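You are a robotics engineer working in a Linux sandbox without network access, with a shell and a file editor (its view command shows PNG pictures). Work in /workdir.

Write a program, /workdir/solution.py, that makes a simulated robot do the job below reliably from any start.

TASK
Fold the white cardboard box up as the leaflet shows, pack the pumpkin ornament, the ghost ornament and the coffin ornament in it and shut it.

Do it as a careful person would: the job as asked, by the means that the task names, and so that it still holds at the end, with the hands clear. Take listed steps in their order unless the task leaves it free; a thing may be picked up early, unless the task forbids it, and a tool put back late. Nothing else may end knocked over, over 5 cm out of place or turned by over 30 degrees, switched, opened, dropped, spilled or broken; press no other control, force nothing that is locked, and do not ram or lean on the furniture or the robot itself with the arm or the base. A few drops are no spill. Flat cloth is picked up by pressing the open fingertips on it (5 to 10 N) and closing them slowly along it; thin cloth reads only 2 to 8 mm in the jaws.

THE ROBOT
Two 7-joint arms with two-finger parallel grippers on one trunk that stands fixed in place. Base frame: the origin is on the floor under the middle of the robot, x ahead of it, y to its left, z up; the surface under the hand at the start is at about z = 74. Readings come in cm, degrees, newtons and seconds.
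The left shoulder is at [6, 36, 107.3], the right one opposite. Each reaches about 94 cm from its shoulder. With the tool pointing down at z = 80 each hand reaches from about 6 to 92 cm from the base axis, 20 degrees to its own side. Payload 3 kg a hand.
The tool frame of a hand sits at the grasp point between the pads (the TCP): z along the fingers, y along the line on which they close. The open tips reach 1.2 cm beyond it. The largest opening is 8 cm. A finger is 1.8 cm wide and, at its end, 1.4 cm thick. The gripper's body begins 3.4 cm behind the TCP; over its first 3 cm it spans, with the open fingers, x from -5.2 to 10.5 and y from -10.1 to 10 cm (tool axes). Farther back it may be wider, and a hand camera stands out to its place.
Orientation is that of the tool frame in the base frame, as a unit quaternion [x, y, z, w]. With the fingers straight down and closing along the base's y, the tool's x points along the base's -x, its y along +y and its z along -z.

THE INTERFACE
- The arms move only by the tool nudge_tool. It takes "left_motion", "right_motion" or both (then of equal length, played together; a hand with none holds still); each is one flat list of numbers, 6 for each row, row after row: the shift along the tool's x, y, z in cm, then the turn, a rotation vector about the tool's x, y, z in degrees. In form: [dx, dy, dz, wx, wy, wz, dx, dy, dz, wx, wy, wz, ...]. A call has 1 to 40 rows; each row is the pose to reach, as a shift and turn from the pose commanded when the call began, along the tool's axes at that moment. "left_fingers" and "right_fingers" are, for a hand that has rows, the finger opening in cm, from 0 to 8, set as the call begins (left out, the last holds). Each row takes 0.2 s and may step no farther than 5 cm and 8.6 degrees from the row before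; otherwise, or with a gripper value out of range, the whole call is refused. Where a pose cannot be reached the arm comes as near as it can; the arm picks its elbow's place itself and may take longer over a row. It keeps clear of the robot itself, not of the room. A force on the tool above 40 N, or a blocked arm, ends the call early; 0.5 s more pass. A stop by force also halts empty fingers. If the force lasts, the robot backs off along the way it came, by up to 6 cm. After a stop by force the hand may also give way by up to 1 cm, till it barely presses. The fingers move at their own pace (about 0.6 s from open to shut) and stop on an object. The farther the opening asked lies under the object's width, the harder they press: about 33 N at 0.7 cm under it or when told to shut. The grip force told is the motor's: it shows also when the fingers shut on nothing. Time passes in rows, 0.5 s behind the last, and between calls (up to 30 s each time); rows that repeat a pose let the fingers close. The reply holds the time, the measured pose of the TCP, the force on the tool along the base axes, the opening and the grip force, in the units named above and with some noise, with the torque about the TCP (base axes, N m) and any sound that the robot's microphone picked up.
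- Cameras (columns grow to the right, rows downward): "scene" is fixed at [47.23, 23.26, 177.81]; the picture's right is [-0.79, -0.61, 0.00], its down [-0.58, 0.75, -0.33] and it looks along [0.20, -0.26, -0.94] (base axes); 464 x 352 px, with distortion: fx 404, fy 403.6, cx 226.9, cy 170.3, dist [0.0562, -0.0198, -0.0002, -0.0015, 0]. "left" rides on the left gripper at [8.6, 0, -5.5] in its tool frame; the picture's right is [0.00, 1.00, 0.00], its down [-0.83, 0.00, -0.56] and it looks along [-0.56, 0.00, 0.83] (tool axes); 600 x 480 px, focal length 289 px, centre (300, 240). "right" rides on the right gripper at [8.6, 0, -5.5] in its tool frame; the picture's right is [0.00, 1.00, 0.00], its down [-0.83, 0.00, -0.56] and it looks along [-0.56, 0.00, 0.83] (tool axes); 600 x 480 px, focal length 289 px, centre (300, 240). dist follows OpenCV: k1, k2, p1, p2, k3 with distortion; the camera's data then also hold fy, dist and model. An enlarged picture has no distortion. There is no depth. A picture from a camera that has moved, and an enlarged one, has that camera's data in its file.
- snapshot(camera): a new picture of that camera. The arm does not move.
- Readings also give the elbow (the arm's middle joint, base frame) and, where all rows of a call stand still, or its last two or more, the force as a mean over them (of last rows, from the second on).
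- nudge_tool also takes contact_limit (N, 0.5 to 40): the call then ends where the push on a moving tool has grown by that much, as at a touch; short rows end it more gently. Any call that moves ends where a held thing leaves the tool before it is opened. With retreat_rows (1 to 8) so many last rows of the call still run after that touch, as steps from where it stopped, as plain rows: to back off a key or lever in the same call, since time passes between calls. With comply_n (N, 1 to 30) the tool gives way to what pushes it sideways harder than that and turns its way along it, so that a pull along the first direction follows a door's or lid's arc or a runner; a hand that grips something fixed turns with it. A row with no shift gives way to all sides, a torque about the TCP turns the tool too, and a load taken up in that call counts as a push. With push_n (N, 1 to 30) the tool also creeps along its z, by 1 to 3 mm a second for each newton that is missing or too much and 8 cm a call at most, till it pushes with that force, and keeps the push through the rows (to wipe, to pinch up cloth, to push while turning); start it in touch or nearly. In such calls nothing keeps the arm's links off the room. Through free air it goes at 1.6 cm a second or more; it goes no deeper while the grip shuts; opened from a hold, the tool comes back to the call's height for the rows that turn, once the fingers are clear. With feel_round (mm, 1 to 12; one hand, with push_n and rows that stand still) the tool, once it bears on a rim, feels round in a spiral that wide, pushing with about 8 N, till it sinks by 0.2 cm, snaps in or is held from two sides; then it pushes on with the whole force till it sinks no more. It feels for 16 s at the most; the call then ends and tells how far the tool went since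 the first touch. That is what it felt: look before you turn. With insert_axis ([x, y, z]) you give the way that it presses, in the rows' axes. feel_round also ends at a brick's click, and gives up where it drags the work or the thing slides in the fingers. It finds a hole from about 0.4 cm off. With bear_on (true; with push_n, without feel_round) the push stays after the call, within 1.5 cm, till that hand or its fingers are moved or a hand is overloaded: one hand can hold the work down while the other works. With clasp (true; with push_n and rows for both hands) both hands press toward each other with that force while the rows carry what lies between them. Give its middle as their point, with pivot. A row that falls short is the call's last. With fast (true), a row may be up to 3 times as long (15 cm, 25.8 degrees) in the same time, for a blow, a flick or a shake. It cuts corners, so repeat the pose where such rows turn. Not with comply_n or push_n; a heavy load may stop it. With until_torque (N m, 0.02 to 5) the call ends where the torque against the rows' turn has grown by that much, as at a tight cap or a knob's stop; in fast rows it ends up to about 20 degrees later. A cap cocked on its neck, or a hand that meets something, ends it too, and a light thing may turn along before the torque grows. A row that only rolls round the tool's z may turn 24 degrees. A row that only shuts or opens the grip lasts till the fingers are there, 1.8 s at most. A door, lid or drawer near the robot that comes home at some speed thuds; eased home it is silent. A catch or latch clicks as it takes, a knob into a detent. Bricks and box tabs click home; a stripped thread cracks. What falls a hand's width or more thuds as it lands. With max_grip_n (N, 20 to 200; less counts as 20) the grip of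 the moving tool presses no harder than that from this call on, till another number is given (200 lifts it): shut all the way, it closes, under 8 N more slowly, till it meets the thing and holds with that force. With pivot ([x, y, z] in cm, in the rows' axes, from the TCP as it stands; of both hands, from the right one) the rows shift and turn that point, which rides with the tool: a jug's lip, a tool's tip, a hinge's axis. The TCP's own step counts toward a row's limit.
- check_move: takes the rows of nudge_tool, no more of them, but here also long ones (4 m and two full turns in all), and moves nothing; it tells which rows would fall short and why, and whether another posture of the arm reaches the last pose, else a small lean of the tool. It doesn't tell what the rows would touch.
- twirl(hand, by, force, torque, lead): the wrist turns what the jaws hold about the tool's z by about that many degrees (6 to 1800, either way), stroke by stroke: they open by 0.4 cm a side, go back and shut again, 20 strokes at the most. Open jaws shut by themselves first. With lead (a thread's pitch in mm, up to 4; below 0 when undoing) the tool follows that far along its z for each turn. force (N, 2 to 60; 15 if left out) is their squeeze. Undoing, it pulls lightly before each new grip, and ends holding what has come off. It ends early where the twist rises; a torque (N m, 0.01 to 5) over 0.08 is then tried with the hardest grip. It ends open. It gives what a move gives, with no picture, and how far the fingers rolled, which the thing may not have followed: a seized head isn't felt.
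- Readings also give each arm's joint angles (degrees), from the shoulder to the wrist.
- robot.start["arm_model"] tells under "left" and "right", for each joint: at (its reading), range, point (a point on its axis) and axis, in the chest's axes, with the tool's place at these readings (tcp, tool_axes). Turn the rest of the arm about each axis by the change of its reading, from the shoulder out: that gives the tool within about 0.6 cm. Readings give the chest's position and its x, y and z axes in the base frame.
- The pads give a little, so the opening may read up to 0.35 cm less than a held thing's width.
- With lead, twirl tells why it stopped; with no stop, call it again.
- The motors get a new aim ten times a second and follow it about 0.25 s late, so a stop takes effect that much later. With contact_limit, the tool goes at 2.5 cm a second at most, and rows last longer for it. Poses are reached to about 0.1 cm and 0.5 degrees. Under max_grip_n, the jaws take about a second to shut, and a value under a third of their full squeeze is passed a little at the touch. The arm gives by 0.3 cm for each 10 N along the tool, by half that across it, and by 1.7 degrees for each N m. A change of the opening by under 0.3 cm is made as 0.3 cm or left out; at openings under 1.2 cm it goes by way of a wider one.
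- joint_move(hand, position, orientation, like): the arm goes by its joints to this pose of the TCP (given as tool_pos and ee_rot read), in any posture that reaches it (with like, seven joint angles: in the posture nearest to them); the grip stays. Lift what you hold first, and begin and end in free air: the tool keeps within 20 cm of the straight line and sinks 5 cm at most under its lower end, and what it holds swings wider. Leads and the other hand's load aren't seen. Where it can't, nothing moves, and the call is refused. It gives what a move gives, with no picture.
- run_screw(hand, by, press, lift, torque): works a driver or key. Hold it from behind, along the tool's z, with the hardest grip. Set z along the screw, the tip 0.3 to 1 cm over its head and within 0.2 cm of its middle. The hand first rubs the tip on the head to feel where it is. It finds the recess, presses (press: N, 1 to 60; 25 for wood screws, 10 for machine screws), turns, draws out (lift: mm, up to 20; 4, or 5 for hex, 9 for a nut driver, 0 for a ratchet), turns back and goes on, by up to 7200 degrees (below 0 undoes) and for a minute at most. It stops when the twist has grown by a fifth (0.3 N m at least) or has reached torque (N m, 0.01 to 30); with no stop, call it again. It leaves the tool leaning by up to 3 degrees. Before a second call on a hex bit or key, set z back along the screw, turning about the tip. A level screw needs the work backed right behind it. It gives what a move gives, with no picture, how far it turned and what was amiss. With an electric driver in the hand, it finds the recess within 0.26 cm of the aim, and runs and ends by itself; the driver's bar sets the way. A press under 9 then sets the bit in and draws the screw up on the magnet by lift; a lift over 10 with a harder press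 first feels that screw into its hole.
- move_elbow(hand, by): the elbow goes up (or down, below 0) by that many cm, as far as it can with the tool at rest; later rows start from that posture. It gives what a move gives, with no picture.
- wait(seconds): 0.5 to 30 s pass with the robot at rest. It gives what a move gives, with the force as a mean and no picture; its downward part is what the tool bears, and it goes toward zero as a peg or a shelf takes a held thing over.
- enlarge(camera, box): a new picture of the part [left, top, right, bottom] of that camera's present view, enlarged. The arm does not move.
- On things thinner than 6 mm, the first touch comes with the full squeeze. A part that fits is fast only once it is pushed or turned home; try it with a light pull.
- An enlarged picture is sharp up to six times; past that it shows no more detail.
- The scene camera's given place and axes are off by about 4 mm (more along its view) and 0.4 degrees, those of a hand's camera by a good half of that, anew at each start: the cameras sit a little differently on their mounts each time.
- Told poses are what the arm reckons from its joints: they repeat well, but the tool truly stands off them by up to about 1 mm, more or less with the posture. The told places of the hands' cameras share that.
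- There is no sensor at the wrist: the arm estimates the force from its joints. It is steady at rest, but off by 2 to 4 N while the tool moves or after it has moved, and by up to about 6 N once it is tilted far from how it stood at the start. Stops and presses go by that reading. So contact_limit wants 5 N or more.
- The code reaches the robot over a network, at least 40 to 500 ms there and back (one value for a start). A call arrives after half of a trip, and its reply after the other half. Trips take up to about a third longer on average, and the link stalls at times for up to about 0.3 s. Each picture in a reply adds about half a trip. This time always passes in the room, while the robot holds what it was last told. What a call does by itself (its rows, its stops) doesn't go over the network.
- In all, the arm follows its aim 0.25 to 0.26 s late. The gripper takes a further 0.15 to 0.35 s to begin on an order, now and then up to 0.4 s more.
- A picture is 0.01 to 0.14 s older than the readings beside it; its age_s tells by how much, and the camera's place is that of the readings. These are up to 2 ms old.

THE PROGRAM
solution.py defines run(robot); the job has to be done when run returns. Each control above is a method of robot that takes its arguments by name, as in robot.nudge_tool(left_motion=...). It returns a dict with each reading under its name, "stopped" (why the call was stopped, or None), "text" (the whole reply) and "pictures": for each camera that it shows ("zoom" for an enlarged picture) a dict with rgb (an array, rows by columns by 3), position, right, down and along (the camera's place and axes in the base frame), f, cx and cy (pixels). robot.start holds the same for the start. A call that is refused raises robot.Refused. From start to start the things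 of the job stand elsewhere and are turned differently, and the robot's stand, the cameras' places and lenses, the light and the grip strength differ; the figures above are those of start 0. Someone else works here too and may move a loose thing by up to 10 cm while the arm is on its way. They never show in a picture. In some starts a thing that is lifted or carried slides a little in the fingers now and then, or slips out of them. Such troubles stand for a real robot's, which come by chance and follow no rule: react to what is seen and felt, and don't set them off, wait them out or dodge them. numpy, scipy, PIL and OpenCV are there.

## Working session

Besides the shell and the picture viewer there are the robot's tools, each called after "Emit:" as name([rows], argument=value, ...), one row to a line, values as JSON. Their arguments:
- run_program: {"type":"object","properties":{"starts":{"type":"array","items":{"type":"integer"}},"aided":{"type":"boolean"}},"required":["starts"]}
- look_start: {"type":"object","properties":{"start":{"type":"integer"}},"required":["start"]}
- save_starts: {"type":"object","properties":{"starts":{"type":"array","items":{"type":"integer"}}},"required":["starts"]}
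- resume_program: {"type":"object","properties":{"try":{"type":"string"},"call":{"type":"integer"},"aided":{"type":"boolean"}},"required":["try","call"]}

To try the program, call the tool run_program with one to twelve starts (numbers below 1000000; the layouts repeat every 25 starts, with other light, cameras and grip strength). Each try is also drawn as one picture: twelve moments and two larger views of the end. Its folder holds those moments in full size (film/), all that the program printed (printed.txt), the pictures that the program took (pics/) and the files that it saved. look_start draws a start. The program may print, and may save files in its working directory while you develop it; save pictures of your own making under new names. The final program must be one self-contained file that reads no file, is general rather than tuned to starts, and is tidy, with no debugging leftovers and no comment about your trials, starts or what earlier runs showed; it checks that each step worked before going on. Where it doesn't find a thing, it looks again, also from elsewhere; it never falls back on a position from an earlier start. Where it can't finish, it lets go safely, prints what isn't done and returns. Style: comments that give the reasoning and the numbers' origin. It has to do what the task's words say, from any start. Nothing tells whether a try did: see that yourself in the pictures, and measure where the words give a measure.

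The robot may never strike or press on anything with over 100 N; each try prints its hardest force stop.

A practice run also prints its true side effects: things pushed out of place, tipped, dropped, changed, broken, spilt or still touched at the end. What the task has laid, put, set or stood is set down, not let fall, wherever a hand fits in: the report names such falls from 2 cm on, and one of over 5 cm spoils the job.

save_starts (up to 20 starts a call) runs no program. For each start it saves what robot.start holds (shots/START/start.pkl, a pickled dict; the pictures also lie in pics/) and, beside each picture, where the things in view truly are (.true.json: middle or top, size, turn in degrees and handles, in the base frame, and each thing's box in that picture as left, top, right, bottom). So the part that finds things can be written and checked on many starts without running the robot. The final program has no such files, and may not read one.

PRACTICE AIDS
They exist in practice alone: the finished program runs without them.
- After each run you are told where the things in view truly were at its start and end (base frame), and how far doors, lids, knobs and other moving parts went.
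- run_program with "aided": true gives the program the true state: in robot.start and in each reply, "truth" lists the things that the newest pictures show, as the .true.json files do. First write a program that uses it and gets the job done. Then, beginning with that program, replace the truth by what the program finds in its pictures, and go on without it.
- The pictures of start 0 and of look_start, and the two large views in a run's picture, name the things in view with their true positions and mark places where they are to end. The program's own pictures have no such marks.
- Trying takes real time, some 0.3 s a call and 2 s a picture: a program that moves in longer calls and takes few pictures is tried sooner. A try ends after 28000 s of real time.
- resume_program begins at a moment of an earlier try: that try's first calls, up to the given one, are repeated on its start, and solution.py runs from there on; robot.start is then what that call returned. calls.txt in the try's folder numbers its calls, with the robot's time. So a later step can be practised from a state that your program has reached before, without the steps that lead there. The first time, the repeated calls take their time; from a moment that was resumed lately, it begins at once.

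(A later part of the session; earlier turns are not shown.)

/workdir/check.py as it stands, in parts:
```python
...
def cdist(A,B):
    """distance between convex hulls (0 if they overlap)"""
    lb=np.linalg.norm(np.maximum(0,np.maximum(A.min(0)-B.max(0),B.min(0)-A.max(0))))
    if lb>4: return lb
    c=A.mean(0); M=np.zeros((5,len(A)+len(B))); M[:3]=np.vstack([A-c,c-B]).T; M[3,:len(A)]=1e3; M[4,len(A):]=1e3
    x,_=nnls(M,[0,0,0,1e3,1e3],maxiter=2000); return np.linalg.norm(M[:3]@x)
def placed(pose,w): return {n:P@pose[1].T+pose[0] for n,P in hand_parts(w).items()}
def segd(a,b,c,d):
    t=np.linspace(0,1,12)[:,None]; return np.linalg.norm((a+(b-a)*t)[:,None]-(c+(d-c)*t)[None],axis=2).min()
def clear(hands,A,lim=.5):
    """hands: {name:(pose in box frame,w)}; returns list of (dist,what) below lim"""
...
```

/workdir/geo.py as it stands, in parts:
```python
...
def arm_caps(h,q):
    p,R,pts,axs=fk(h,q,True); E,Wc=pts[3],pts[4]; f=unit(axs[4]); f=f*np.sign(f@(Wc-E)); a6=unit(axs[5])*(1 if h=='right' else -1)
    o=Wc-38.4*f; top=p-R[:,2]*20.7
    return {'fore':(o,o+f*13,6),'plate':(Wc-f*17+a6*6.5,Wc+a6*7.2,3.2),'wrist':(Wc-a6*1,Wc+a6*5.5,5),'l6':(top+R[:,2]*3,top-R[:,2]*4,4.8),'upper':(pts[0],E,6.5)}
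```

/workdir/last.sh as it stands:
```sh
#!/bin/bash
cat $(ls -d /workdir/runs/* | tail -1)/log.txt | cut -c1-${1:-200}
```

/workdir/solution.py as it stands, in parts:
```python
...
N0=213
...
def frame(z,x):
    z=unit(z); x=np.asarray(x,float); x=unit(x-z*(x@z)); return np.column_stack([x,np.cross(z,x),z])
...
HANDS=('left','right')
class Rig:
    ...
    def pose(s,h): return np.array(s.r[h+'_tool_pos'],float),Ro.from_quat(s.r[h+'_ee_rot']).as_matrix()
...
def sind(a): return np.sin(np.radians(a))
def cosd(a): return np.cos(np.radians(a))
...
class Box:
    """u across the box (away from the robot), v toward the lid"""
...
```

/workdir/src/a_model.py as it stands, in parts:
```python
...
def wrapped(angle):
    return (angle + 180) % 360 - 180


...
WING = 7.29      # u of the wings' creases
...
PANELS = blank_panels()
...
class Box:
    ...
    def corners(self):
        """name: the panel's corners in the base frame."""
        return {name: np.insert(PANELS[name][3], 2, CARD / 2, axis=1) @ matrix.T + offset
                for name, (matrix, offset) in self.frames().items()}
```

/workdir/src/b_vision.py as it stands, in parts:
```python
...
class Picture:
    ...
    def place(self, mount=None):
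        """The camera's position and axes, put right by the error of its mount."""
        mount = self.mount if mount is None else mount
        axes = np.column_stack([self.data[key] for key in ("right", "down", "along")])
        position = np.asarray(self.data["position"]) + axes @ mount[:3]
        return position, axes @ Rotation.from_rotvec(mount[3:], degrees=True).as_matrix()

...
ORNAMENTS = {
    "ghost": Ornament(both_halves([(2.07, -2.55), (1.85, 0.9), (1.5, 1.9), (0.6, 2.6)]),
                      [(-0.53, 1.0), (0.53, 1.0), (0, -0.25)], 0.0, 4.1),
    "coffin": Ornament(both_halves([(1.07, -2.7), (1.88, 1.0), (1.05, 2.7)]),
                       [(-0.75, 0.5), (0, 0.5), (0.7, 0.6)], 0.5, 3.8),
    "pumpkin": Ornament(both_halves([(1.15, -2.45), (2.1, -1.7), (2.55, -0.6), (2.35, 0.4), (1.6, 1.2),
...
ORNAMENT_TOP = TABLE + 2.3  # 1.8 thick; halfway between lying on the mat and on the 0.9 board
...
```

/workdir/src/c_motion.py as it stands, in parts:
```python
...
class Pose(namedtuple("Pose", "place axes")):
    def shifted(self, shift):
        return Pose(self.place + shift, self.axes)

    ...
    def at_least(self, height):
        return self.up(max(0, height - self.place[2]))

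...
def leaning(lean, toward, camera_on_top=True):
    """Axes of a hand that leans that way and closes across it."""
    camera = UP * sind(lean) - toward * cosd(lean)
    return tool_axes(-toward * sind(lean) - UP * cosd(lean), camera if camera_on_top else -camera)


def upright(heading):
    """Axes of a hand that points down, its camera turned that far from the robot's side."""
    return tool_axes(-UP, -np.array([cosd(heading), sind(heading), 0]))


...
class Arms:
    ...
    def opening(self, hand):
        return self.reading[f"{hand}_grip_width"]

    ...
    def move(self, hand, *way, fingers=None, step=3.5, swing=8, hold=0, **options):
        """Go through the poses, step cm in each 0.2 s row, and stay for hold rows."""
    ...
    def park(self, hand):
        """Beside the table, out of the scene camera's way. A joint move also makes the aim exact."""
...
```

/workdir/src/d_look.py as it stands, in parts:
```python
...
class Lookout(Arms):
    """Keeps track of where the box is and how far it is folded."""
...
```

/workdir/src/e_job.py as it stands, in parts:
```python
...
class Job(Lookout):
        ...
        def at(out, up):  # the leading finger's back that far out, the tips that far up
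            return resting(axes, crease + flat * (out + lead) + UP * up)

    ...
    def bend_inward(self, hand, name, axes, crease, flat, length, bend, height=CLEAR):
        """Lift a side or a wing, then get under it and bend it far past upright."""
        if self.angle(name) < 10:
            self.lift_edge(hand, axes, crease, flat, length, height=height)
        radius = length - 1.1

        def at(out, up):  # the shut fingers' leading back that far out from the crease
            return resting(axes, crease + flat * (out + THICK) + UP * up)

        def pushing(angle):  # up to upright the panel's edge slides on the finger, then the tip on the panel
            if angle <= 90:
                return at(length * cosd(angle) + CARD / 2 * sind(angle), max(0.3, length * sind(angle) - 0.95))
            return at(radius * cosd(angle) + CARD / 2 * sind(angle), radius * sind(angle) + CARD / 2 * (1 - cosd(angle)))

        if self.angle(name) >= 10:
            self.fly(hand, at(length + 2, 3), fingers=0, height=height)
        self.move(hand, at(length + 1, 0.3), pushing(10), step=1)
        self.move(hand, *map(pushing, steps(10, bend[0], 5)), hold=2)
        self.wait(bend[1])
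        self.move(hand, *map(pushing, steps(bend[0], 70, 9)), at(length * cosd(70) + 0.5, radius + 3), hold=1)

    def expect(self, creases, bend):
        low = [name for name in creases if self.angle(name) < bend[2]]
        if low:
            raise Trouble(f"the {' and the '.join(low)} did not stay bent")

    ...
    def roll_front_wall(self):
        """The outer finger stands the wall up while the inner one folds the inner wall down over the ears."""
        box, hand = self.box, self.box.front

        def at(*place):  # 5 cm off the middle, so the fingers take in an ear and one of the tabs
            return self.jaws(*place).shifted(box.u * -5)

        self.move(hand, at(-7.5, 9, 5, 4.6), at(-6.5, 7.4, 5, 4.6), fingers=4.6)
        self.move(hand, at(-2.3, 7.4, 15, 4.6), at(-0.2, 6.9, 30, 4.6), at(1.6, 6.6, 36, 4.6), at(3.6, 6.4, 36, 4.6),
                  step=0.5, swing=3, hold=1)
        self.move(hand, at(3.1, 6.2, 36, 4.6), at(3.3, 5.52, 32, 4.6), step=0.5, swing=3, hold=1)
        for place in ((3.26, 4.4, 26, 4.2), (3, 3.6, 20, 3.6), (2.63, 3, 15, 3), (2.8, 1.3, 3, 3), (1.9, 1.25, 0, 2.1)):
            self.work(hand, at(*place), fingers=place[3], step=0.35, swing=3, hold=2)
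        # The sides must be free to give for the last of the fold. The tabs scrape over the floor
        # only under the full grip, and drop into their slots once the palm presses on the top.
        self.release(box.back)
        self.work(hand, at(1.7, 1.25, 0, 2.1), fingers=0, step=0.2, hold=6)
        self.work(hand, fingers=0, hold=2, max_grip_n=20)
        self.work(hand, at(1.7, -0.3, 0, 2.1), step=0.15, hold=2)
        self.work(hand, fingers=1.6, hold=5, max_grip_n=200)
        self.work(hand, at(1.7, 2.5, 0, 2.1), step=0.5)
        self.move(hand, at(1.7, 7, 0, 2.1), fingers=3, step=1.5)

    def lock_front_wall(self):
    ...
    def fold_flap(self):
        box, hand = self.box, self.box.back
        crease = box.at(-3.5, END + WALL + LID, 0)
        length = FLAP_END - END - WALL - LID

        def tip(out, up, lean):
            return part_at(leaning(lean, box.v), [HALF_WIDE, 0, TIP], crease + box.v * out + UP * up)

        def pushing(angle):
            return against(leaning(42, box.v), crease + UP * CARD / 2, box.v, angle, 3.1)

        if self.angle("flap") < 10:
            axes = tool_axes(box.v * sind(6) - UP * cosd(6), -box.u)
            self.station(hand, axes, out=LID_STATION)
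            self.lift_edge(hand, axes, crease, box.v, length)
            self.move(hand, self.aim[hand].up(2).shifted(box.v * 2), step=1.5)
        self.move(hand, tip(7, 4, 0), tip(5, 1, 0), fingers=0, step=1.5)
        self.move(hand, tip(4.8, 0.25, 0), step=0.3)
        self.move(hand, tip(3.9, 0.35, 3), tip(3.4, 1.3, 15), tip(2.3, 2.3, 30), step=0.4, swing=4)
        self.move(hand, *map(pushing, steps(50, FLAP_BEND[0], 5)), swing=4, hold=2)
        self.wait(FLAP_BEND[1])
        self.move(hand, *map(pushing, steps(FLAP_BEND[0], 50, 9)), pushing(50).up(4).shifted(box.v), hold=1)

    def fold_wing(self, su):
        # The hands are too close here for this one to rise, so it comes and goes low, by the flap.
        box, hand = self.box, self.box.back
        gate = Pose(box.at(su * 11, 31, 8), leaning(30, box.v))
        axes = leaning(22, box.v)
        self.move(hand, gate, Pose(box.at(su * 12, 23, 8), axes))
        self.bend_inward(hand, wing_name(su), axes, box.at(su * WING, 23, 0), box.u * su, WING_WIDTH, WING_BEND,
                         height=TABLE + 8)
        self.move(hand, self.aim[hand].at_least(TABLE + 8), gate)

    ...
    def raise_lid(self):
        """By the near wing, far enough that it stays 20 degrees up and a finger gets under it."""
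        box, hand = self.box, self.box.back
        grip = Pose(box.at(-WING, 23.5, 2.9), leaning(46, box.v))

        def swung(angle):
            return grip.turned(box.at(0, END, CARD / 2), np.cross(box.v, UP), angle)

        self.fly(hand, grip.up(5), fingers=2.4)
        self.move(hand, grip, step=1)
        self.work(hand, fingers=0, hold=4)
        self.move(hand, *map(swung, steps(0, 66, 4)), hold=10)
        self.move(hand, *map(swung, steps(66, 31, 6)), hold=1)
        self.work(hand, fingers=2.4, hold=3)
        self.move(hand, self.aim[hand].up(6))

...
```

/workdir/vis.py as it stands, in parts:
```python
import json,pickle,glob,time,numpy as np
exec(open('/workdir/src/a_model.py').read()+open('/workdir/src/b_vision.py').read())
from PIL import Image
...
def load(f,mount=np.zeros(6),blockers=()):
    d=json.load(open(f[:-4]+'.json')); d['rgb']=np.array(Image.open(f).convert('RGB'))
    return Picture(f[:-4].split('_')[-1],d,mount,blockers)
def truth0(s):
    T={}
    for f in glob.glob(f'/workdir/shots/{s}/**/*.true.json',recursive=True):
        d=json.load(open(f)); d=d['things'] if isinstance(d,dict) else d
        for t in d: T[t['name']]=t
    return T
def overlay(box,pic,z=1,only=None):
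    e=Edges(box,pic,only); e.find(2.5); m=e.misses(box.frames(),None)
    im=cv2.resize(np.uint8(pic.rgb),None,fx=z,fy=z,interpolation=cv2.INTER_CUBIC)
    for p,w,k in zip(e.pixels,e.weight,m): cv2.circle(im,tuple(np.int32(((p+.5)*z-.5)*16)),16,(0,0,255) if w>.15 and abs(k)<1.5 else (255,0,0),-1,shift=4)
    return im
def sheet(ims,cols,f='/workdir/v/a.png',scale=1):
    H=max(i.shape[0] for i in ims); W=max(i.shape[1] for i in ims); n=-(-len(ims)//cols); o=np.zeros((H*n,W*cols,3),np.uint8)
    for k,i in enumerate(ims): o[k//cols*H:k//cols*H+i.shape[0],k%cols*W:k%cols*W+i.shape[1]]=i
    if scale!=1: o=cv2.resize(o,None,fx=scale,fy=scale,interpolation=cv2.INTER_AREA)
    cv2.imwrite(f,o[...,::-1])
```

```bash
cd /workdir && cat > dev.py <<'EOF'


# ======================= development tail =======================
import builtins, json, pickle, time, traceback
np.set_printoptions(precision=2, suppress=True, linewidth=200)
def print(*a):
    with open('log.txt', 'a') as f: builtins.print(*a, file=f)
class Spy:
    def __init__(s, robot): s.r = robot; s.start = robot.start; s.Refused = robot.Refused; s.n = N0; s.t = robot.start['t']; s.T = {}; s.note(robot.start)
    def note(s, r):
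        s.t = r.get('t', s.t); t = r.get('truth') or []
        if isinstance(t, dict): t = t.get('things', [])
        s.now = {x['name'].replace('white cardboard box ', '').replace('white cardboard box', 'box'): x for x in t}; s.T.update(s.now)
    def __getattr__(s, k):
        def call(**kw):
            r = getattr(s.r, k)(**kw); s.n += 1; s.note(r)
            for l in r['text'].split('\n'):
                if l.startswith('heard') or 'out of reach' in l or (k == 'check_move' and 'every row' not in r['text']): print(f'  [{s.n}] {l[:170]}')
            if r.get('stopped'): print(f'  [{s.n}] STOP', r['stopped'][:150])
            return r
        return call
def short(n): return ''.join(w[0] for w in n.split()).upper() if ' ' in n else n
def true_angles(job, T):
    far, near = ('right', 'left') if job.box.lid_side > 0 else ('left', 'right'); out = {}
    for n in PANELS:
        k = n.replace('far', far).replace('near', near).replace('wing', 'lid wing').replace('flap', 'lid flap')
        if k in T and 'now' in T[k]: out[n] = T[k]['now']
    return out
def nm(n): return {'far wing': 'fw', 'near wing': 'nw'}.get(n, short(n))
LAST = {}
def changes(job):
    if not job.box: return ''
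    out = []; b = job.robot.T.get('box')
    if b:
        d = np.round([b['centre'][0] - job.box.x, b['centre'][1] - job.box.y], 1)
        if np.abs(d).max() > .15: out.append(f'off{d}')
    for n, a in true_angles(job, job.robot.now).items():
        if abs(a - LAST.get(n, 0)) > 1.9: LAST[n] = a; out.append(f'{nm(n)}={a:.0f}')
    return ' '.join(out)
_fit, _init, _pic, _match = fit_box, Job.__init__, Job.picture, match_ornament
FIT = {}
def fit_box(*a, **k):
    r = _fit(*a, **k); FIT['share'] = r[1]; FIT['box'] = r[0]; return r
def match_ornament(name, plan):
    r = _match(name, plan); t = JOB.robot.T.get(name + ' ornament')
    print(f'  [{JOB.robot.n}] {name} s{r[0]:.2f} {r[1][:2]} {np.degrees(np.arctan2(r[2][1], r[2][0])) - 90:.0f}', *([t['centre'], t['yaw'], t['tilt']] if t else [])); return r
def init(s, robot):
    global JOB; JOB = s; _init(s, robot)
    if STATE:
        s.aim = {h: Pose(np.array(p), np.array(R)) for h, (p, R) in STATE['aim'].items()}; s.box = Box(*STATE['box'])
        s.mounts = {k: np.array(v) for k, v in STATE['mounts'].items()}; s.strip = tuple(STATE['strip'])
def picture(s, cam):
    p = _pic(s, cam); p.n = s.robot.n; return p
Job.__init__, Job.picture = init, picture
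_measure = Job.measure
def measure(s, pictures, creases=(), **k):
    prior = s.box; t0 = time.process_time(); mounts = [p.mount for p in pictures]; FIT.clear()
    try: _measure(s, pictures, creases, **k); err = None
    except Trouble as e: err = e
    b = s.robot.T.get('box'); A = true_angles(s, s.robot.T); got = FIT['box']
    with open('looks.pkl', 'ab') as f: pickle.dump(dict(pics=[(p.n, p.camera, p.mount, p.blockers) for p in pictures], prior=(prior.x, prior.y, prior.yaw, prior.angles), creases=list(creases), true=b and (*b['centre'][:2], b['yaw'], A)), f)
    o = f'  [{s.robot.n}] look {pictures[0].camera[0]} s{FIT["share"]:.2f} ({got.x:.1f},{got.y:.1f},{got.yaw:.0f})'
    if b: o += f' e{np.array([got.x - b["centre"][0], got.y - b["centre"][1], wrapped(got.yaw - b["yaw"])])}'
    o += ''.join(f' {nm(n)}={a:.0f}' + (f'/{A[n]:.0f}' if n in A else '') for n, a in got.angles.items() if n in creases or abs(a - A.get(n, a)) > 4)
    print(o + (f' {time.process_time() - t0:.0f}s' if time.process_time() - t0 > 4 else ''))
    if HELP and b:
        bad = err or np.hypot(got.x - b['centre'][0], got.y - b['centre'][1]) > .3 or any(abs(a - A.get(n, a)) > 8 for n, a in got.angles.items())
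        if bad: print('   ^ truth used'); s.box = Box(*b['centre'][:2], b['yaw'], {n: A.get(n, a) for n, a in got.angles.items()}); return
    if err: raise err
Job.measure = measure
SKIP = [STATE['key']] if STATE else []
def top(name):
    f = getattr(Job, name)
    def g(s, *a):
        key = f'{name}{list(a)}'
        if SKIP:
            if key != SKIP[0]: return
            SKIP.pop()
        if key == UNTIL: raise SystemExit
        with open('state.jsonl', 'a') as o: o.write(json.dumps(dict(key=key, n=s.robot.n, t=s.robot.t, aim={h: [p.tolist(), R.tolist()] for h, (p, R) in s.aim.items()}, box=[s.box.x, s.box.y, s.box.yaw, s.box.angles], mounts={k: v.tolist() for k, v in s.mounts.items()}, strip=list(s.strip)), default=float) + '\n')
        print(f'== [{s.robot.n}] {key} t{s.robot.t:.0f}' + (f' strip{np.array(s.strip)}' if name == 'raise_sides' else '')); return f(s, *a)
    setattr(Job, name, g)
for n in 'raise_sides fold_ears lock_front_wall fold_lid_panels pack shut'.split(): top(n)
def sub(name):
    f = getattr(Job, name)
    def g(s, *a, **k):
        r = f(s, *a, **k); h = a[0] if a and isinstance(a[0], str) and a[0] in HANDS else None
        o = f' lag{s.lag(h)} F{s.reading[h + "_force"][2]:.0f}' if name == 'press' else f' z{r:.2f}' if name == 'feel' else f' w{s.opening("right")}' if name == 'take' else ''
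        c = changes(s)
        if VERBOSE or c: print(f'  [{s.robot.n}] {name}{o} {c}')
        return r
    setattr(Job, name, g)
for n in 'press feel lift_edge bend_inward fold_ear square_sides raise_front_wall roll_front_wall fold_flap take set_down raise_lid swing_lid_over tuck_flap press_lid_home'.split(): sub(n)
_let = Job.let_go; FAILS = [0]
def let_go(s):
    print('   at', ' < '.join(f'{f.name}' for f in traceback.extract_tb(__import__('sys').exc_info()[2])[::-1] if f.name not in ('g', 'run', '<lambda>', 'call')), changes(s), {h[0]: s.pose(h).place for h in HANDS})
    FAILS[0] += 1
    if FAILS[0] > MAXFAIL: raise SystemExit
    _let(s)
Job.let_go = let_go
_run = run
def run(robot):
    spy = Spy(robot)
    try: _run(spy)
    except SystemExit: print('dev stop')
    except Exception: print(traceback.format_exc()[-900:])
    print(f'end [{spy.n}] t{spy.t:.0f}')
EOF
cat > build.py <<'EOF'
"""build.py final | build.py [try key] [HELP=1] [UNTIL=key] [MAXFAIL=n] [VERBOSE=0]"""
import sys,glob,json
src=''.join(open(f).read() for f in sorted(glob.glob('/workdir/src/*.py')))
args=[a for a in sys.argv[1:] if '=' not in a]; opt=dict(HELP=0,UNTIL=None,MAXFAIL=3,VERBOSE=1,STATE=None,N0=0)
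for a in sys.argv[1:]:
    if '=' in a: k,v=a.split('=',1); opt[k]=int(v) if v.isdigit() else v
if args==['final']: open('/workdir/solution.py','w').write(src); sys.exit()
if args:
    d=glob.glob(f'/workdir/runs/{args[0]}*')[0]; S=[json.loads(l) for l in open(d+'/state.jsonl')]
    S=[s for s in S if s['key'].startswith(args[1]) or str(s['n'])==args[1]][0]; opt['STATE']=S; opt['N0']=S['n']
    print('resume',d.split('/')[-1],'call',S['n'],S['key'],'t',S['t'],[l.strip() for l in open(d+'/calls.txt') if l.split()[0]==str(S['n'])])
open('/workdir/solution.py','w').write(src+'\n'+''.join(f'{k} = {v!r}\n' for k,v in opt.items())+open('/workdir/dev.py').read())
EOF
cat > dry.py <<'EOF'
import sys,glob,pickle
import check,geo
from vis import truth0
exec(''.join(open(f).read() for f in sorted(glob.glob('/workdir/src/*.py'))))
np.set_printoptions(precision=1,suppress=True,linewidth=200)
import inspect
class Fake:
    class Refused(Exception): pass
    def __init__(s,k):
        s.start=pickle.load(open(f'shots/{k}/start.pkl','rb')); s.t=0; s.n=0; s.issues={}
        s.P={h:Pose(np.array(s.start[h+'_tool_pos']),upright(0)) for h in HANDS}; s.w={h:8 for h in HANDS}; s.q={h:np.array(s.start[h+'_joint angles']) for h in HANDS}
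    def read(s,text=''):
        s.n+=1; r=dict(t=s.t,text=text,stopped=None)
        for h in HANDS: r.update({h+'_tool_pos':s.P[h].place,h+'_ee_rot':Rotation.from_matrix(s.P[h].axes).as_quat(),h+'_force':[0,0,0],h+'_grip_width':s.w[h]})
        return r
    def rows(s,h,m):
        p,R=s.P[h]; return [Pose(p+R@r[:3],R@Rotation.from_rotvec(r[3:],degrees=True).as_matrix()) for r in np.reshape(m,(-1,6))]
    def flag(s,kind,v):
        w='<'.join([f.function for f in inspect.stack(0) if f.function in Job.__dict__ or f.function in Lookout.__dict__ or f.function=='park'][:3]); k=(w,kind); s.issues[k]=min(v,s.issues.get(k,99))
    def ik(s,h,P,q):
        q,e=geo.ik(h,*P,q,it=30)
        if e>.3:
            q2,e2=geo.ik(h,*P,None,it=120)
            if e2<e: q,e=q2,e2
        return q,e
    def nudge_tool(s,**k):
        for h in HANDS:
            if h+'_motion' not in k: continue
            s.w[h]=k.get(h+'_fingers',s.w[h]); assert 0<=s.w[h]<=8; rows=s.rows(h,k[h+'_motion']); assert len(rows)<=40; s.t+=.2*len(rows)+.7
            for i,r in enumerate(rows):
                assert np.linalg.norm(r.place-s.P[h].place)<5 and np.degrees(Rotation.from_matrix(r.axes.T@s.P[h].axes).magnitude())<8.6
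                s.P[h]=r
                if i%2 and i<len(rows)-1: continue
                s.q[h],e=s.ik(h,r,s.q[h])
                if e>.3: s.flag('REACH '+h,-e)
                elif s.q[h][3]<36: s.flag('stretch '+h,s.q[h][3])
                H={x:check.placed(s.P[x],s.w[x]) for x in HANDS}
                if np.linalg.norm(s.P['left'].place-s.P['right'].place)<32:
                    d=min((check.cdist(A,B),a+'|'+b) for a,A in H['left'].items() for b,B in H['right'].items())
                    if d[0]<2: s.flag('hands '+d[1],d[0])
                C={x:geo.arm_caps(x,s.q[x]) for x in HANDS}
                d=min(check.segd(a[0],a[1],b[0],b[1])-a[2]-b[2] for a in C['left'].values() for b in C['right'].values())
                if d<5: s.flag('arms',d)
                for n,A in H[h].items():
                    if n[:3] in('tip','fin'): continue
                    if A[:,2].min()<74.8: s.flag('table '+n,A[:,2].min()-74)
                    if A[:,2].min()<80 and JOB.box:
                        for m,B in JOB.box.corners().items():
                            d=check.cdist(A,B)
                            if d<.3: s.flag(f'{n}|{m}',d)
        return s.read()
    def wait(s,seconds): s.t+=seconds; return s.read()
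    def joint_move(s,hand,like,**k): s.t+=2; s.q[hand]=geo.ik(hand,*s.P[hand],like,200)[0]; return s.read()
    def check_move(s,**k):
        (key,m),=k.items(); h=key.split('_')[0]
        return s.read('every row is in reach' if all(s.ik(h,r,s.q[h])[1]<.3 for r in s.rows(h,m)) else 'no')
REST={'side':83,'ear':90,'wing':93,'flap':62,'front wall':90,'lid':92}
def setup(k):
    T=truth0(k); b=T['white cardboard box']; g=globals(); at={}
    g['search_box']=lambda *a: Box(*b['centre'][:2],b['yaw']); g['fit_box']=lambda box,*a,**k:(box,1)
    g['crease_angle']=lambda box,p,n:[v for key,v in REST.items() if n.endswith(key)][0]
    gh=T['ghost ornament']; yr=gh['centre'][1]+4.5+13*abs(cosd(gh['yaw'])); yl={5:32,17:32,18:37,19:37,21:37}.get(k,42)
    g['free_strip']=lambda *a:(yr,yl)
    Job.picture=lambda s,c: type('P',(),dict(camera=c,mount=0)); Job.feel=lambda s,h,p,d:(s.move(h,p.up(-.3)),p.place[2]-.3)[1]
    Job.press=lambda s,h,p,f,touching=False: s.move(h,p); Job.lag=lambda s,h: np.zeros(3) if inspect.stack(0)[1].function!='lift_edge' or 'missing' not in open('/workdir/src/e_job.py').read() or 'bite' not in inspect.stack(0)[1].frame.f_locals else inspect.stack(0)[1].frame.f_locals['flat']*.33
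    def spot(s,name,near,span,scale):
        t=T[name+' ornament']
        if inspect.stack(0)[1].function=='pack': return 1,near,None
        at['w']=ORNAMENTS[name].width; return 1,np.array([*t['centre'][:2],ORNAMENT_TOP]),np.array([-sind(t['yaw']),cosd(t['yaw']),0])
    Job.spot=spot; Job.opening=lambda s,h: at.get('w',0)
_i=Job.__init__
def init(s,r):
    global JOB; JOB=s; _i(s,r)
Job.__init__=init
for k in map(int,sys.argv[1:]):
    setup(k); f=Fake(k); run(f); print('start',k,'calls',f.n,'t',round(f.t),'strip',np.array(JOB.strip),'end',JOB.box.origin)
    for (w,kind),v in f.issues.items(): print(f'   {kind} {v:.1f} @{w}')
EOF
time python3 dry.py 0
```

```text
The box is folded, packed and shut.
start 0 calls 383 t 842 strip [-15.7  42. ] end [60.5 14.8 74. ]
   body|far side 0.2 @fold_ears
   body|near side 0.2 @fold_ears
   hands block|cam 1.7 @fold_ear<fold_ears
   hands cam|block 1.7 @fold_ear<fold_ears
   body|far side 0.2 @square_sides<lock_front_wall
   body|near side 0.2 @square_sides<lock_front_wall
   hands body|block 0.5 @roll_front_wall<lock_front_wall
   hands body|body 0.3 @roll_front_wall<lock_front_wall
   body|near front ear 0.0 @roll_front_wall<lock_front_wall
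   hands body|block 0.8 @station<lock_front_wall
   hands cam|body 0.0 @lift_edge<fold_flap<fold_lid_panels
   hands cam|body 0.4 @fold_wing<fold_lid_panels
   hands cam|body 0.4 @lift_edge<bend_inward<fold_wing
   hands body|cam 0.9 @lift_edge<bend_inward<fold_wing
   hands body|cam 1.0 @bend_inward<fold_wing<fold_lid_panels
   hands cam|body 0.4 @bend_inward<fold_wing<fold_lid_panels
   arms 4.8 @bend_inward<fold_wing<fold_lid_panels
   block|flap 0.0 @raise_lid<shut
real	0m6.410s
user	0m6.147s
sys	0m0.163s
```

```bash
cd /workdir && python3 - <<'EOF'
f='src/e_job.py'; s=open(f).read()
def rep(a,b):
    global s
    assert s.count(a)==1,(a,s.count(a)); s=s.replace(a,b)
rep("crease = box.at(-3.5, END + WALL + LID, 0)","crease = box.at(-4.2, END + WALL + LID, 0)  # off the middle, to pass the other hand's camera")
rep("at(length * cosd(70) + 0.5, radius + 3), hold=1)","at(length * cosd(70) + 0.5, length + 1), hold=1)")
rep("gate = Pose(box.at(su * 11, 31, 8), leaning(30, box.v))","gate = Pose(box.at(su * 11, 31, 6.5), leaning(30, box.v))")
rep("Pose(box.at(su * 12, 23, 8), axes))","Pose(box.at(su * 12, 23, 6.5), axes))")
rep("height=TABLE + 8)\n        self.move(hand, self.aim[hand].at_least(TABLE + 8), gate)","height=gate.place[2])\n        self.move(hand, self.aim[hand].at_least(gate.place[2]), gate)")
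rep("grip = Pose(box.at(-WING, 23.5, 2.9)","grip = Pose(box.at(-WING, 21, 2.9)")
rep("""        self.move(hand, at(1.7, 7, 0, 2.1), fingers=3, step=1.5)
""","""        self.move(box.back, self.aim[box.back].shifted(self.aim[box.back].axes[:, 2] * -8))
        self.move(hand, at(1.7, 7, 0, 2.1), fingers=3, step=1.5)
""")
open(f,'w').write(s)
EOF
(python3 dry.py 0 1 5 12 13 16 > /tmp/d1.txt &  python3 dry.py 17 19 20 21 22 18 > /tmp/d2.txt; wait); cat /tmp/d1.txt /tmp/d2.txt | grep -v "side 0.2 @\|1.7 @fold_ear\|@roll_front\|The box is" | awk '/^start/{print;next} !seen[$0]++'
```

```text
start 0 calls 384 t 843 strip [-15.7  42. ] end [60.5 14.8 74. ]
   hands cam|body 0.3 @lift_edge<fold_flap<fold_lid_panels
   hands cam|body 0.4 @fold_wing<fold_lid_panels
   hands cam|body 0.4 @lift_edge<bend_inward<fold_wing
   hands body|cam 0.9 @lift_edge<bend_inward<fold_wing
   hands body|cam 1.0 @bend_inward<fold_wing<fold_lid_panels
   hands cam|body 0.4 @bend_inward<fold_wing<fold_lid_panels
   arms 4.8 @bend_inward<fold_wing<fold_lid_panels
   body|near wing 0.0 @raise_lid<shut
   block|near wing 0.0 @raise_lid<shut
start 1 calls 384 t 844 strip [-12.2  42. ] end [60.5 18.3 74. ]
start 5 calls 384 t 847 strip [-23.2  32. ] end [60.5  7.3 74. ]
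   arms 4.9 @fold_ear<fold_ears
   arms 4.5 @bend_inward<fold_wing<fold_lid_panels
start 12 calls 384 t 843 strip [-16.5  42. ] end [60.5 14.  74. ]
start 13 calls 373 t 819 strip [-12.  42.] end [63.5  5.  74. ]
   hands body|block 1.1 @palm_over<fold_ears
   hands body|l7 0.0 @palm_over<fold_ears
   arms 5.0 @fold_ear<fold_ears
   hands body|cam 0.4 @lift_edge<fold_flap<fold_lid_panels
   hands body|cam 0.4 @fold_wing<fold_lid_panels
   hands body|cam 0.4 @lift_edge<bend_inward<fold_wing
   hands cam|body 1.0 @lift_edge<bend_inward<fold_wing
   hands cam|body 1.0 @bend_inward<fold_wing<fold_lid_panels
   hands body|cam 0.4 @bend_inward<fold_wing<fold_lid_panels
   arms 4.2 @lift_edge<bend_inward<fold_wing
   arms 4.2 @bend_inward<fold_wing<fold_lid_panels
start 16 calls 384 t 844 strip [-17.2  42. ] end [60.5 13.3 74. ]
start 17 calls 384 t 845 strip [-23.3  32. ] end [60.5  7.2 74. ]
start 19 calls 384 t 843 strip [-20.6  37. ] end [60.5  9.9 74. ]
   arms 4.6 @bend_inward<fold_wing<fold_lid_panels
Trying to raise the sides: no side is in reach
start 20 calls 381 t 812 strip [-16.2  42. ] end [63.5  5.  74. ]
   hands block|body 1.0 @shift_box<make_room<raise_sides
   arms 0.2 @shift_box<make_room<raise_sides
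   hands l7|body 0.0 @shift_box<make_room<raise_sides
   arms 4.7 @fold_ear<fold_ears
   hands body|cam 0.3 @lift_edge<fold_flap<fold_lid_panels
   hands cam|body 0.9 @lift_edge<bend_inward<fold_wing
   arms 4.4 @lift_edge<bend_inward<fold_wing
   arms 4.3 @bend_inward<fold_wing<fold_lid_panels
start 21 calls 384 t 846 strip [-16.4  37. ] end [60.5 14.1 74. ]
   hands block|cam 1.8 @fold_ear<fold_ears
   hands cam|block 1.5 @fold_ear<fold_ears
   hands cam|body 0.3 @fold_wing<fold_lid_panels
   hands cam|body 0.3 @lift_edge<bend_inward<fold_wing
   hands body|cam 1.0 @lift_edge<bend_inward<fold_wing
   hands body|cam 1.9 @bend_inward<fold_wing<fold_lid_panels
   hands cam|body 0.3 @bend_inward<fold_wing<fold_lid_panels
   arms 4.9 @bend_inward<fold_wing<fold_lid_panels
start 22 calls 373 t 818 strip [-11.8  42. ] end [63.5  5.  74. ]
   hands body|block 0.0 @palm_over<fold_ears
   arms 4.5 @lift_edge<bend_inward<fold_wing
   arms 4.4 @bend_inward<fold_wing<fold_lid_panels
start 18 calls 384 t 845 strip [-21.3  37. ] end [60.5  9.2 74. ]
```

```bash
cd /workdir && cat > ed.py <<'EOF'
class Ed:
    def __init__(s,f): s.f='/workdir/src/'+f; s.s=open(s.f).read()
    def __call__(s,a,b):
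        assert s.s.count(a)==1,(a,s.s.count(a)); s.s=s.s.replace(a,b); open(s.f,'w').write(s.s)
A,V,M,L,J=[lambda a,b,f=f: Ed(f)(a,b) for f in ('a_model.py','b_vision.py','c_motion.py','d_look.py','e_job.py')]
EOF
python3 - <<'EOF'
from ed import *
J("grip = Pose(box.at(-WING, 21, 2.9), leaning(46, box.v))","grip = Pose(box.at(-WING, 21.5, 3.9), leaning(46, box.v))  # palm clear of the wing and of the flap")
J("""        self.park(holder)
        self.expect([side""","""        self.park(holder)
        self.park(lifter)
        self.expect([side""")
EOF
(python3 dry.py 0 13 > /tmp/d1.txt &  python3 dry.py 20 22 > /tmp/d2.txt; wait); cat /tmp/d1.txt /tmp/d2.txt | grep -v "side 0.2 @\|1.7 @fold_ear\|@roll_front\|The box is\|fold_wing\|arms 4" | awk '/^start/{print;next} !seen[$0]++'; python3 build.py HELP=1 MAXFAIL=2
```

```text
start 0 calls 392 t 857 strip [-15.7  42. ] end [60.5 14.8 74. ]
   hands cam|body 0.3 @lift_edge<fold_flap<fold_lid_panels
start 13 calls 381 t 834 strip [-12.  42.] end [63.5  5.  74. ]
   hands body|cam 0.4 @lift_edge<fold_flap<fold_lid_panels
Trying to raise the sides: no side is in reach
start 20 calls 385 t 817 strip [-16.2  42. ] end [63.5  5.  74. ]
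   hands body|cam 0.3 @lift_edge<fold_flap<fold_lid_panels
start 22 calls 381 t 833 strip [-11.8  42. ] end [63.5  5.  74. ]
```

Emit:
run_program(starts=[0], aided=true)

```text
start 0: the program ran to its end; ended at 1197 s after 617 calls; force stops 2, the hardest at 48 N; side effects: order box roll is still touched; order box lid is still touched; order box flap is still touched; picture: runs/049_start0/film.png
truly, at the start (base frame, cm): white cardboard box middle [75.0, 21.7, 74.1], turned 157.0 degrees; pumpkin ornament middle [61.0, -20.6, 75.8], turned -94.0 degrees; white cardboard box inside top [74.9, 21.5, 74.3], turned 157.0 degrees; ghost ornament middle [69.5, -21.1, 75.8], turned -94.0 degrees; coffin ornament middle [78.3, -21.7, 75.8], turned -94.0 degrees; white cardboard box right back ear middle [61.5, 16.0, 74.1], turned to 0.0 degrees (shut 90.0, open 0.0); white cardboard box right side middle [65.7, 25.7, 74.1], turned to -0.0 degrees (shut 90.0, open 0.0); white cardboard box right lid wing middle [58.3, 6.0, 74.1], turned to 0.0 degrees (shut 90.0, open 0.0); white cardboard box lid flap middle [63.0, -6.2, 74.1], turned to 0.0 degrees (shut 90.0, open 0.0); ornament board middle [69.5, -21.1, 74.4], turned -94.0 degrees; white cardboard box right front ear middle [70.0, 35.6, 74.1], turned to -0.0 degrees (shut 90.0, open 0.0); white cardboard box back wall middle [70.8, 11.9, 74.1], turned to -0.0 degrees (shut 90.0, open 0.0); white cardboard box lid middle [66.8, 2.7, 74.1], turned to 0.0 degrees (shut 90.0, open 0.0); white cardboard box front wall middle [79.2, 31.4, 74.1], turned to -0.0 degrees (shut 90.0, open 0.0); pumpkin lid middle [78.6, -36.5, 77.7], turned -90.0 degrees; white cardboard box wall top middle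 [80.3, 34.0, 74.1], turned to -0.0 degrees (shut 90.0, open 0.0)
truly, at the end (base frame, cm): white cardboard box middle [60.8, 21.8, 74.1], turned -180.0 degrees; pumpkin ornament middle [60.0, 24.6, 75.2], turned 5.0 degrees; white cardboard box inside top [60.8, 21.6, 74.3], turned -180.0 degrees; ghost ornament middle [63.9, 20.2, 75.2], turned -84.0 degrees; coffin ornament middle [57.6, 20.0, 75.2], turned -91.0 degrees; white cardboard box wall top middle [60.7, 29.7, 79.1], turned to 82.4 degrees (shut 90.0, open 0.0); white cardboard box front wall middle [60.7, 30.0, 76.6], turned to 89.5 degrees (shut 90.0, open 0.0); white cardboard box inner wall middle [60.7, 29.3, 76.7], turned to 96.7 degrees (shut 90.0, open 0.0); white cardboard box lid middle [60.8, 7.5, 81.7], turned to 80.4 degrees (shut 90.0, open 0.0); white cardboard box left lid wing middle [67.9, 9.3, 82.3], turned to 94.3 degrees (shut 90.0, open 0.0); white cardboard box left back ear middle [65.8, 14.1, 76.7], turned to 92.5 degrees (shut 90.0, open 0.0); white cardboard box back wall middle [60.8, 11.2, 74.1], turned to -0.0 degrees (shut 90.0, open 0.0); white cardboard box right side middle [53.1, 21.8, 76.6], turned to 88.9 degrees (shut 90.0, open 0.0); white cardboard box left side middle [68.5, 21.9, 76.6], turned to 88.9 degrees (shut 90.0, open 0.0); folded orange t-shirt middle [70.6, 54.5, 77.1], turned -89.0 degrees; folded orange t-shirt middle [71.6, 54.9, 75.0], turned -91.0 degrees
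truly, parts that move: white cardboard box right back ear turns from 90 (shut) to 0 (open) degrees: 0 at the start, -10.1 to 157.7 on the way, 92.1 at the end; white cardboard box right side turns from 90 (shut) to 0 (open) degrees: -0 at the start, -0 to 141 on the way, 88.9 at the end; white cardboard box right lid wing turns from 90 (shut) to 0 (open) degrees: 0 at the start, 0 to 162.3 on the way, 95.2 at the end; white cardboard box lid flap turns from 90 (shut) to 0 (open) degrees: 0 at the start, 0 to 128.3 on the way, 72.5 at the end; white cardboard box right front ear turns from 90 (shut) to 0 (open) degrees: -0 at the start, -9.8 to 157.5 on the way, 90.3 at the end; white cardboard box back wall turns from 90 (shut) to 0 (open) degrees: -0 at the start, -1.2 to 7.4 on the way, -0 at the end; white cardboard box lid turns from 90 (shut) to 0 (open) degrees: 0 at the start, -0.3 to 125.9 on the way, 80.4 at the end; white cardboard box front wall turns from 90 (shut) to 0 (open) degrees: -0 at the start, -0 to 90.7 on the way, 89.5 at the end
```

```bash
cd /workdir && ./last.sh 190
```

```text
  [36] look l s0.97 (75.0,21.8,157) e[-0.04  0.07 -0.35]
== [36] raise_sides[] t54 strip[-16.25  41.5 ]
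  [46] press lag[0.35 0.07 1.65] F26 
  [49] look l s0.93 (75.0,21.8,157) e[-0.02  0.06 -0.34]
  [54] feel z75.77 
  [60] lift_edge NS=17
  [64] bend_inward off[ 0.3 -0.2] NS=83
  [69] look l s0.92 (75.2,21.6,156) e[0.03 0.03 0.05] NS=83/83
  [88] look l s0.90 (63.5,18.9,180) e[-0.12 -0.02 -0.18]
  [101] press lag[0.42 0.1  1.5 ] F27 
  [104] look l s0.90 (63.5,18.9,180) e[-0.06  0.14 -0.15]
  [109] feel z75.75 
  [115] lift_edge FS=18
  [119] bend_inward FS=83
  [124] look l s0.87 (63.4,19.0,-180) e[-0.07  0.08  0.32] FS=83/83
== [132] fold_ears[1] t263
  [141] press lag[0.19 0.   0.9 ] F21 
  [145] look r s1.00 (63.5,19.0,-180) e[0.01 0.06 0.31]
  [151] fold_ear FBE=91
  [158] fold_ear NBE=90
  [164] look r s0.97 (63.5,19.1,-180) e[0.   0.17 0.33] FBE=91/91 NBE=91/90
== [164] fold_ears[-1] t330
  [174] press lag[0.2  0.08 1.16] F17 off[-0.  -0.2]
  [178] look l s0.89 (63.4,19.0,-180) e[-0.08  0.07  0.3 ]
  [184] fold_ear FFE=89
  [191] fold_ear NFE=90
  [197] look l s0.86 (63.4,18.9,-180) e[-0.1   0.03  0.25] FFE=90/89 NFE=92/90
== [197] lock_front_wall[] t401
  [213] press lag[0.22 0.11 1.55] F24 FS=89 NS=91
  [214] square_sides 
  [218] look l s0.79 (63.4,18.9,-180) e[-0.09  0.    0.29]
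  [225] feel z75.54 
  [231] lift_edge WT=9 IW=3
  [238] raise_front_wall FW=51 WT=31
  [250] heard: click, click
  [254] roll_front_wall off[ 0.1 -0.4] FW=90 WT=81 IW=98 NS=89
  [259] look l s0.59 (63.1,18.6,-180) e[-0.42  0.11  0.4 ] FS=84/89 FW=129/90
   ^ truth used
== [259] fold_lid_panels[] t534
  [272] look l s0.91 (63.4,20.6,-180) e[ 0.   -0.08  0.18]
  [282] press lag[ 0.31 -0.22  1.43] F25 
  [286] look r s1.00 (63.5,20.7,-180) e[0.1  0.   0.13]
  [292] feel z75.62 
  [298] lift_edge flap=17
  [305] fold_flap flap=63
  [310] feel z75.78 
  [317] lift_edge fw=17
  [321] bend_inward fw=94
  [327] feel z75.77 
  [333] lift_edge nw=16
  [337] bend_inward nw=95
  [345] look r s0.93 (63.6,20.9,180) e[ 0.03  0.08 -0.11] flap=62/63 fw=95/94 nw=96/95
== [345] pack['ghost'] t714
  [358] look l s0.88 (60.4,14.1,-180) e[-0.07 -0.06  0.03]
  [365] look r s0.86 (60.5,14.4,180) e[-0.03  0.17 -0.05] NS=84/89
  [368] ghost s0.91 [ 69.83 -20.92] -94 [69.5, -21.1, 75.8] -94.0 0
  [372] ghost s0.91 [ 69.73 -21.02] -94 [69.5, -21.1, 75.8] -94.0 0
  [377] feel z76.11 off[ 0.  -0.2]
  [379] take w3.8 off[ 0.  -0.2]
  [386] feel z76.27 off[ 0.  -0.2]
  [389] set_down off[ 0.  -0.2]
  [393] ghost s0.75 [63.47 12.07] -90 [63.6, 12.0, 75.2] -90.0 0
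== [393] pack['coffin'] t792
  [400] look r s0.83 (60.5,14.4,180) e[ 0.01  0.21 -0.14] NS=84/89
  [403] coffin s0.78 [ 78.33 -21.58] -90 [78.3, -21.7, 75.8] -94.0 0
  [407] coffin s0.80 [ 78.43 -21.58] -94 [78.3, -21.7, 75.8] -94.0 0
  [412] feel z76.11 off[-0.  -0.2]
  [414] take w3.67 off[-0.  -0.2]
  [421] feel z76.26 off[-0.  -0.2]
  [424] set_down off[-0.  -0.2]
  [428] coffin s0.77 [57.1  12.01] -86 [57.3, 12.1, 75.2] -89.0 0
== [428] pack['pumpkin'] t837
  [435] look r s0.84 (60.5,14.4,180) e[ 0.04  0.23 -0.16] NS=84/89
  [438] pumpkin s0.64 [ 61.   -20.42] -90 [61.0, -20.6, 75.8] -94.0 0
  [442] pumpkin s0.65 [ 61.1  -20.32] -98 [61.0, -20.6, 75.8] -94.0 0
  [447] feel z76.14 off[-0.   2.1] flap=9
  [449] take w5.05 off[-0.  2.] flap=29
  [455] feel z77.27 off[-0.  2.]
  [458] set_down off[-0.  2.]
  [462] pumpkin s0.32 [59.85 16.93] -162 [59.8, 17.5, 76.3] 2.0 31
== [462] shut[] t882
  [473] press lag[ 0.06 -0.07  0.55] F15 off[-0.  2.]
  [477] look r s0.68 (60.5,15.3,180) e[ 0.04 -1.12 -0.09] NS=84/89 flap=53/29
   ^ truth used
  [485] raise_lid off[0.1 1. ] lid=12 nw=90
Trying to shut the lid: the right hand found nothing to press on
   at press < swing_lid_over < shut off[0.  3.6] lid=126 fw=105 nw=106 {'l': array([60.33, 22.85, 79.02]), 'r': array([60.33,  7.88, 78.15])}
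  [531] look l s0.00 (103.5,24.7,-90) e[42.93  2.78 90.  ] flap=0/42 BW=0/0 lid=0/70
   ^ truth used
== [531] shut[] t1018
  [539] press lag[0.17 0.19 0.58] F14 flap=42
  [543] look r s0.36 (60.9,22.1,-180) e[0.25 0.19 0.05]
   ^ truth used
  [551] raise_lid lid=76 fw=94 nw=95
  [559] STOP stopped in row 3 (right hand): the force on the tool passed its limit at 48 N (the readings are from after the stop); the commanded pose is now the me
Trying to shut the lid: stopped in row 3 (right hand): the force on the tool passed its limit at 48 N (the readings are from after the stop); the commanded pose is now the measured one
   at move < swing_lid_over < shut lid=94 flap=122 {'l': array([60.67, 30.46, 80.62]), 'r': array([60.61, 16.31, 85.11])}
  [589] look l s0.00 (103.6,23.8,-84) e[43.03  2.01 95.76] flap=69/68 BW=105/-0 lid=72/70
   ^ truth used
== [589] shut[] t1133
  [597] press lag[0.17 0.12 0.5 ] F13 flap=68
  [601] look r s0.37 (60.4,22.0,-180) e[-0.18  0.19  0.43]
   ^ truth used
  [609] raise_lid lid=76
  [617] STOP stopped in row 4 (right hand): the force on the tool passed its limit at 42 N (the readings are from after the stop); the commanded pose is now the me
Trying to shut the lid: stopped in row 4 (right hand): the force on the tool passed its limit at 42 N (the readings are from after the stop); the commanded pose is now the measured one
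   at move < swing_lid_over < shut off[0.2 0. ] lid=80 flap=72 {'l': array([60.65, 30.35, 80.63]), 'r': array([61.13, 14.88, 85.07])}
dev stop
end [617] t1197
```

View /workdir/runs/049_start0/film.png

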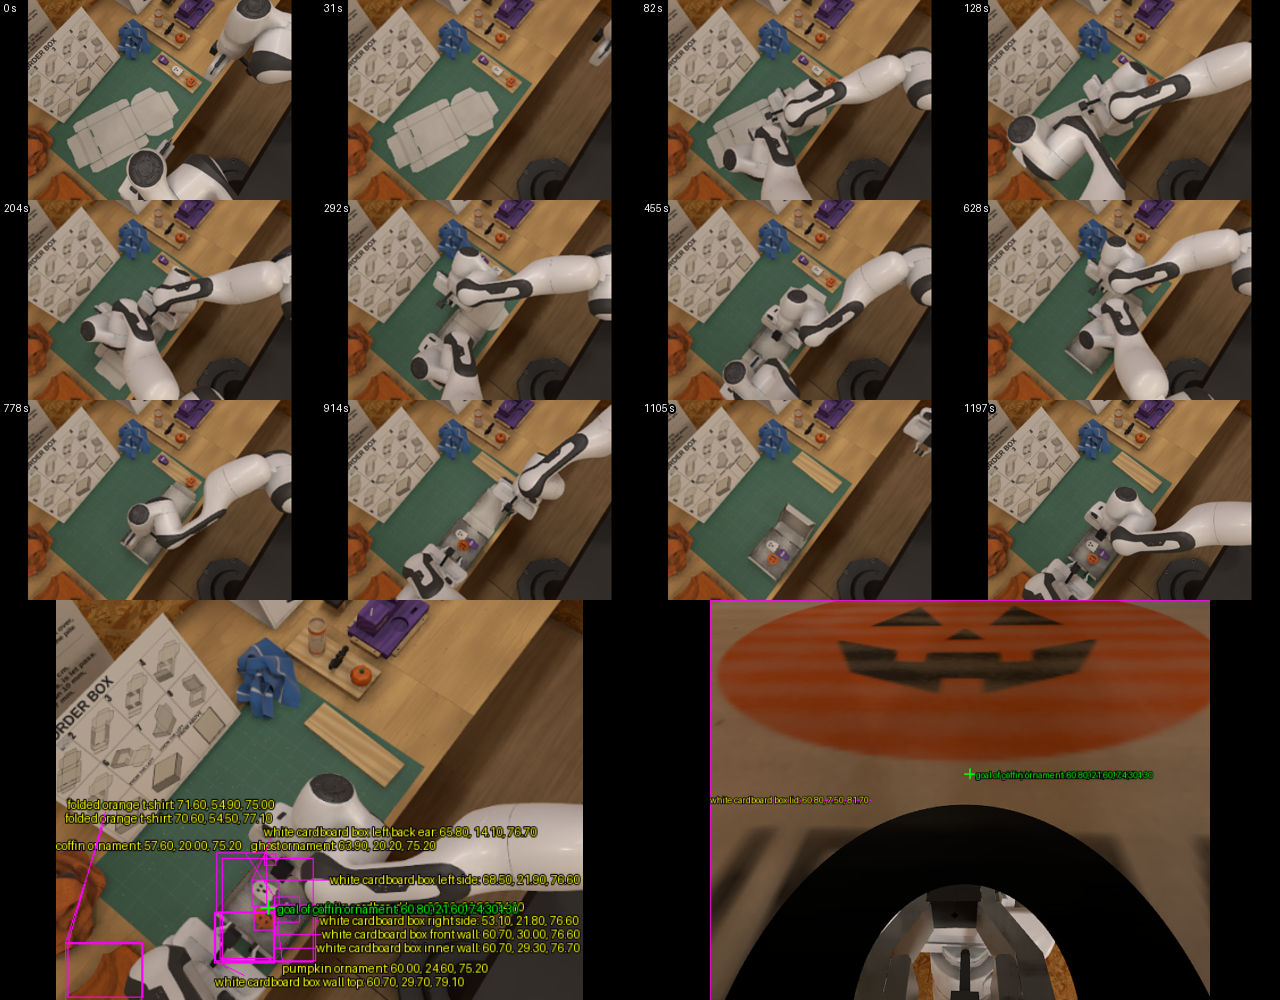

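```bash
cd /workdir
cat > lk.py <<'EOF'
from vis import *
def looks(run):
    d=glob.glob(f'/workdir/runs/{run}*')[0]; out=[]
    with open(d+'/looks.pkl','rb') as f:
        while True:
            try: r=pickle.load(f)
            except EOFError: break
            r['n']=r['pics'][-1][0]; r['dir']=d; out.append(r)
    return out
def pics(r):
    P=[]
    for n,cam,mount,bl in r['pics']:
        P.append(load(f"{r['dir']}/pics/{n:03d}_{cam}.png",mount,bl))
    return P
EOF
ls runs/049_start0/pics | head -8; cat > t5.py <<'EOF'
from lk import *
R={r['n']:r for r in looks('049')}; ims=[]
for n in (259,358,365,164):
    r=R[n]; p=pics(r)[0]; ims.append(overlay(Box(*r['true']),p,1.3)[:430])
sheet(ims,2)
print(R[36]['pics'][0][2],R[36]['pics'][-1][2])
EOF
python3 t5.py
```

```text
000_left.json
000_left.png
000_right.json
000_right.png
000_scene.json
000_scene.png
012_scene.json
012_scene.pngTraceback (most recent call last):
  File "/workdir/t5.py", line 4, in <module>
    r=R[n]; p=pics(r)[0]; ims.append(overlay(Box(*r['true']),p,1.3)[:430])
              ~~~~^^^
  File "/workdir/lk.py", line 13, in pics
    P.append(load(f"{r['dir']}/pics/{n:03d}_{cam}.png",mount,bl))
             ~~~~^^^^^^^^^^^^^^^^^^^^^^^^^^^^^^^^^^^^^^^^^^^^^^^
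  File "/workdir/vis.py", line 6, in load
    d=json.load(open(f[:-4]+'.json')); d['rgb']=np.array(Image.open(f).convert('RGB'))
                ~~~~^^^^^^^^^^^^^^^^
FileNotFoundError: [Errno 2] No such file or directory: '/workdir/runs/049_start0/pics/259_left.json'
```

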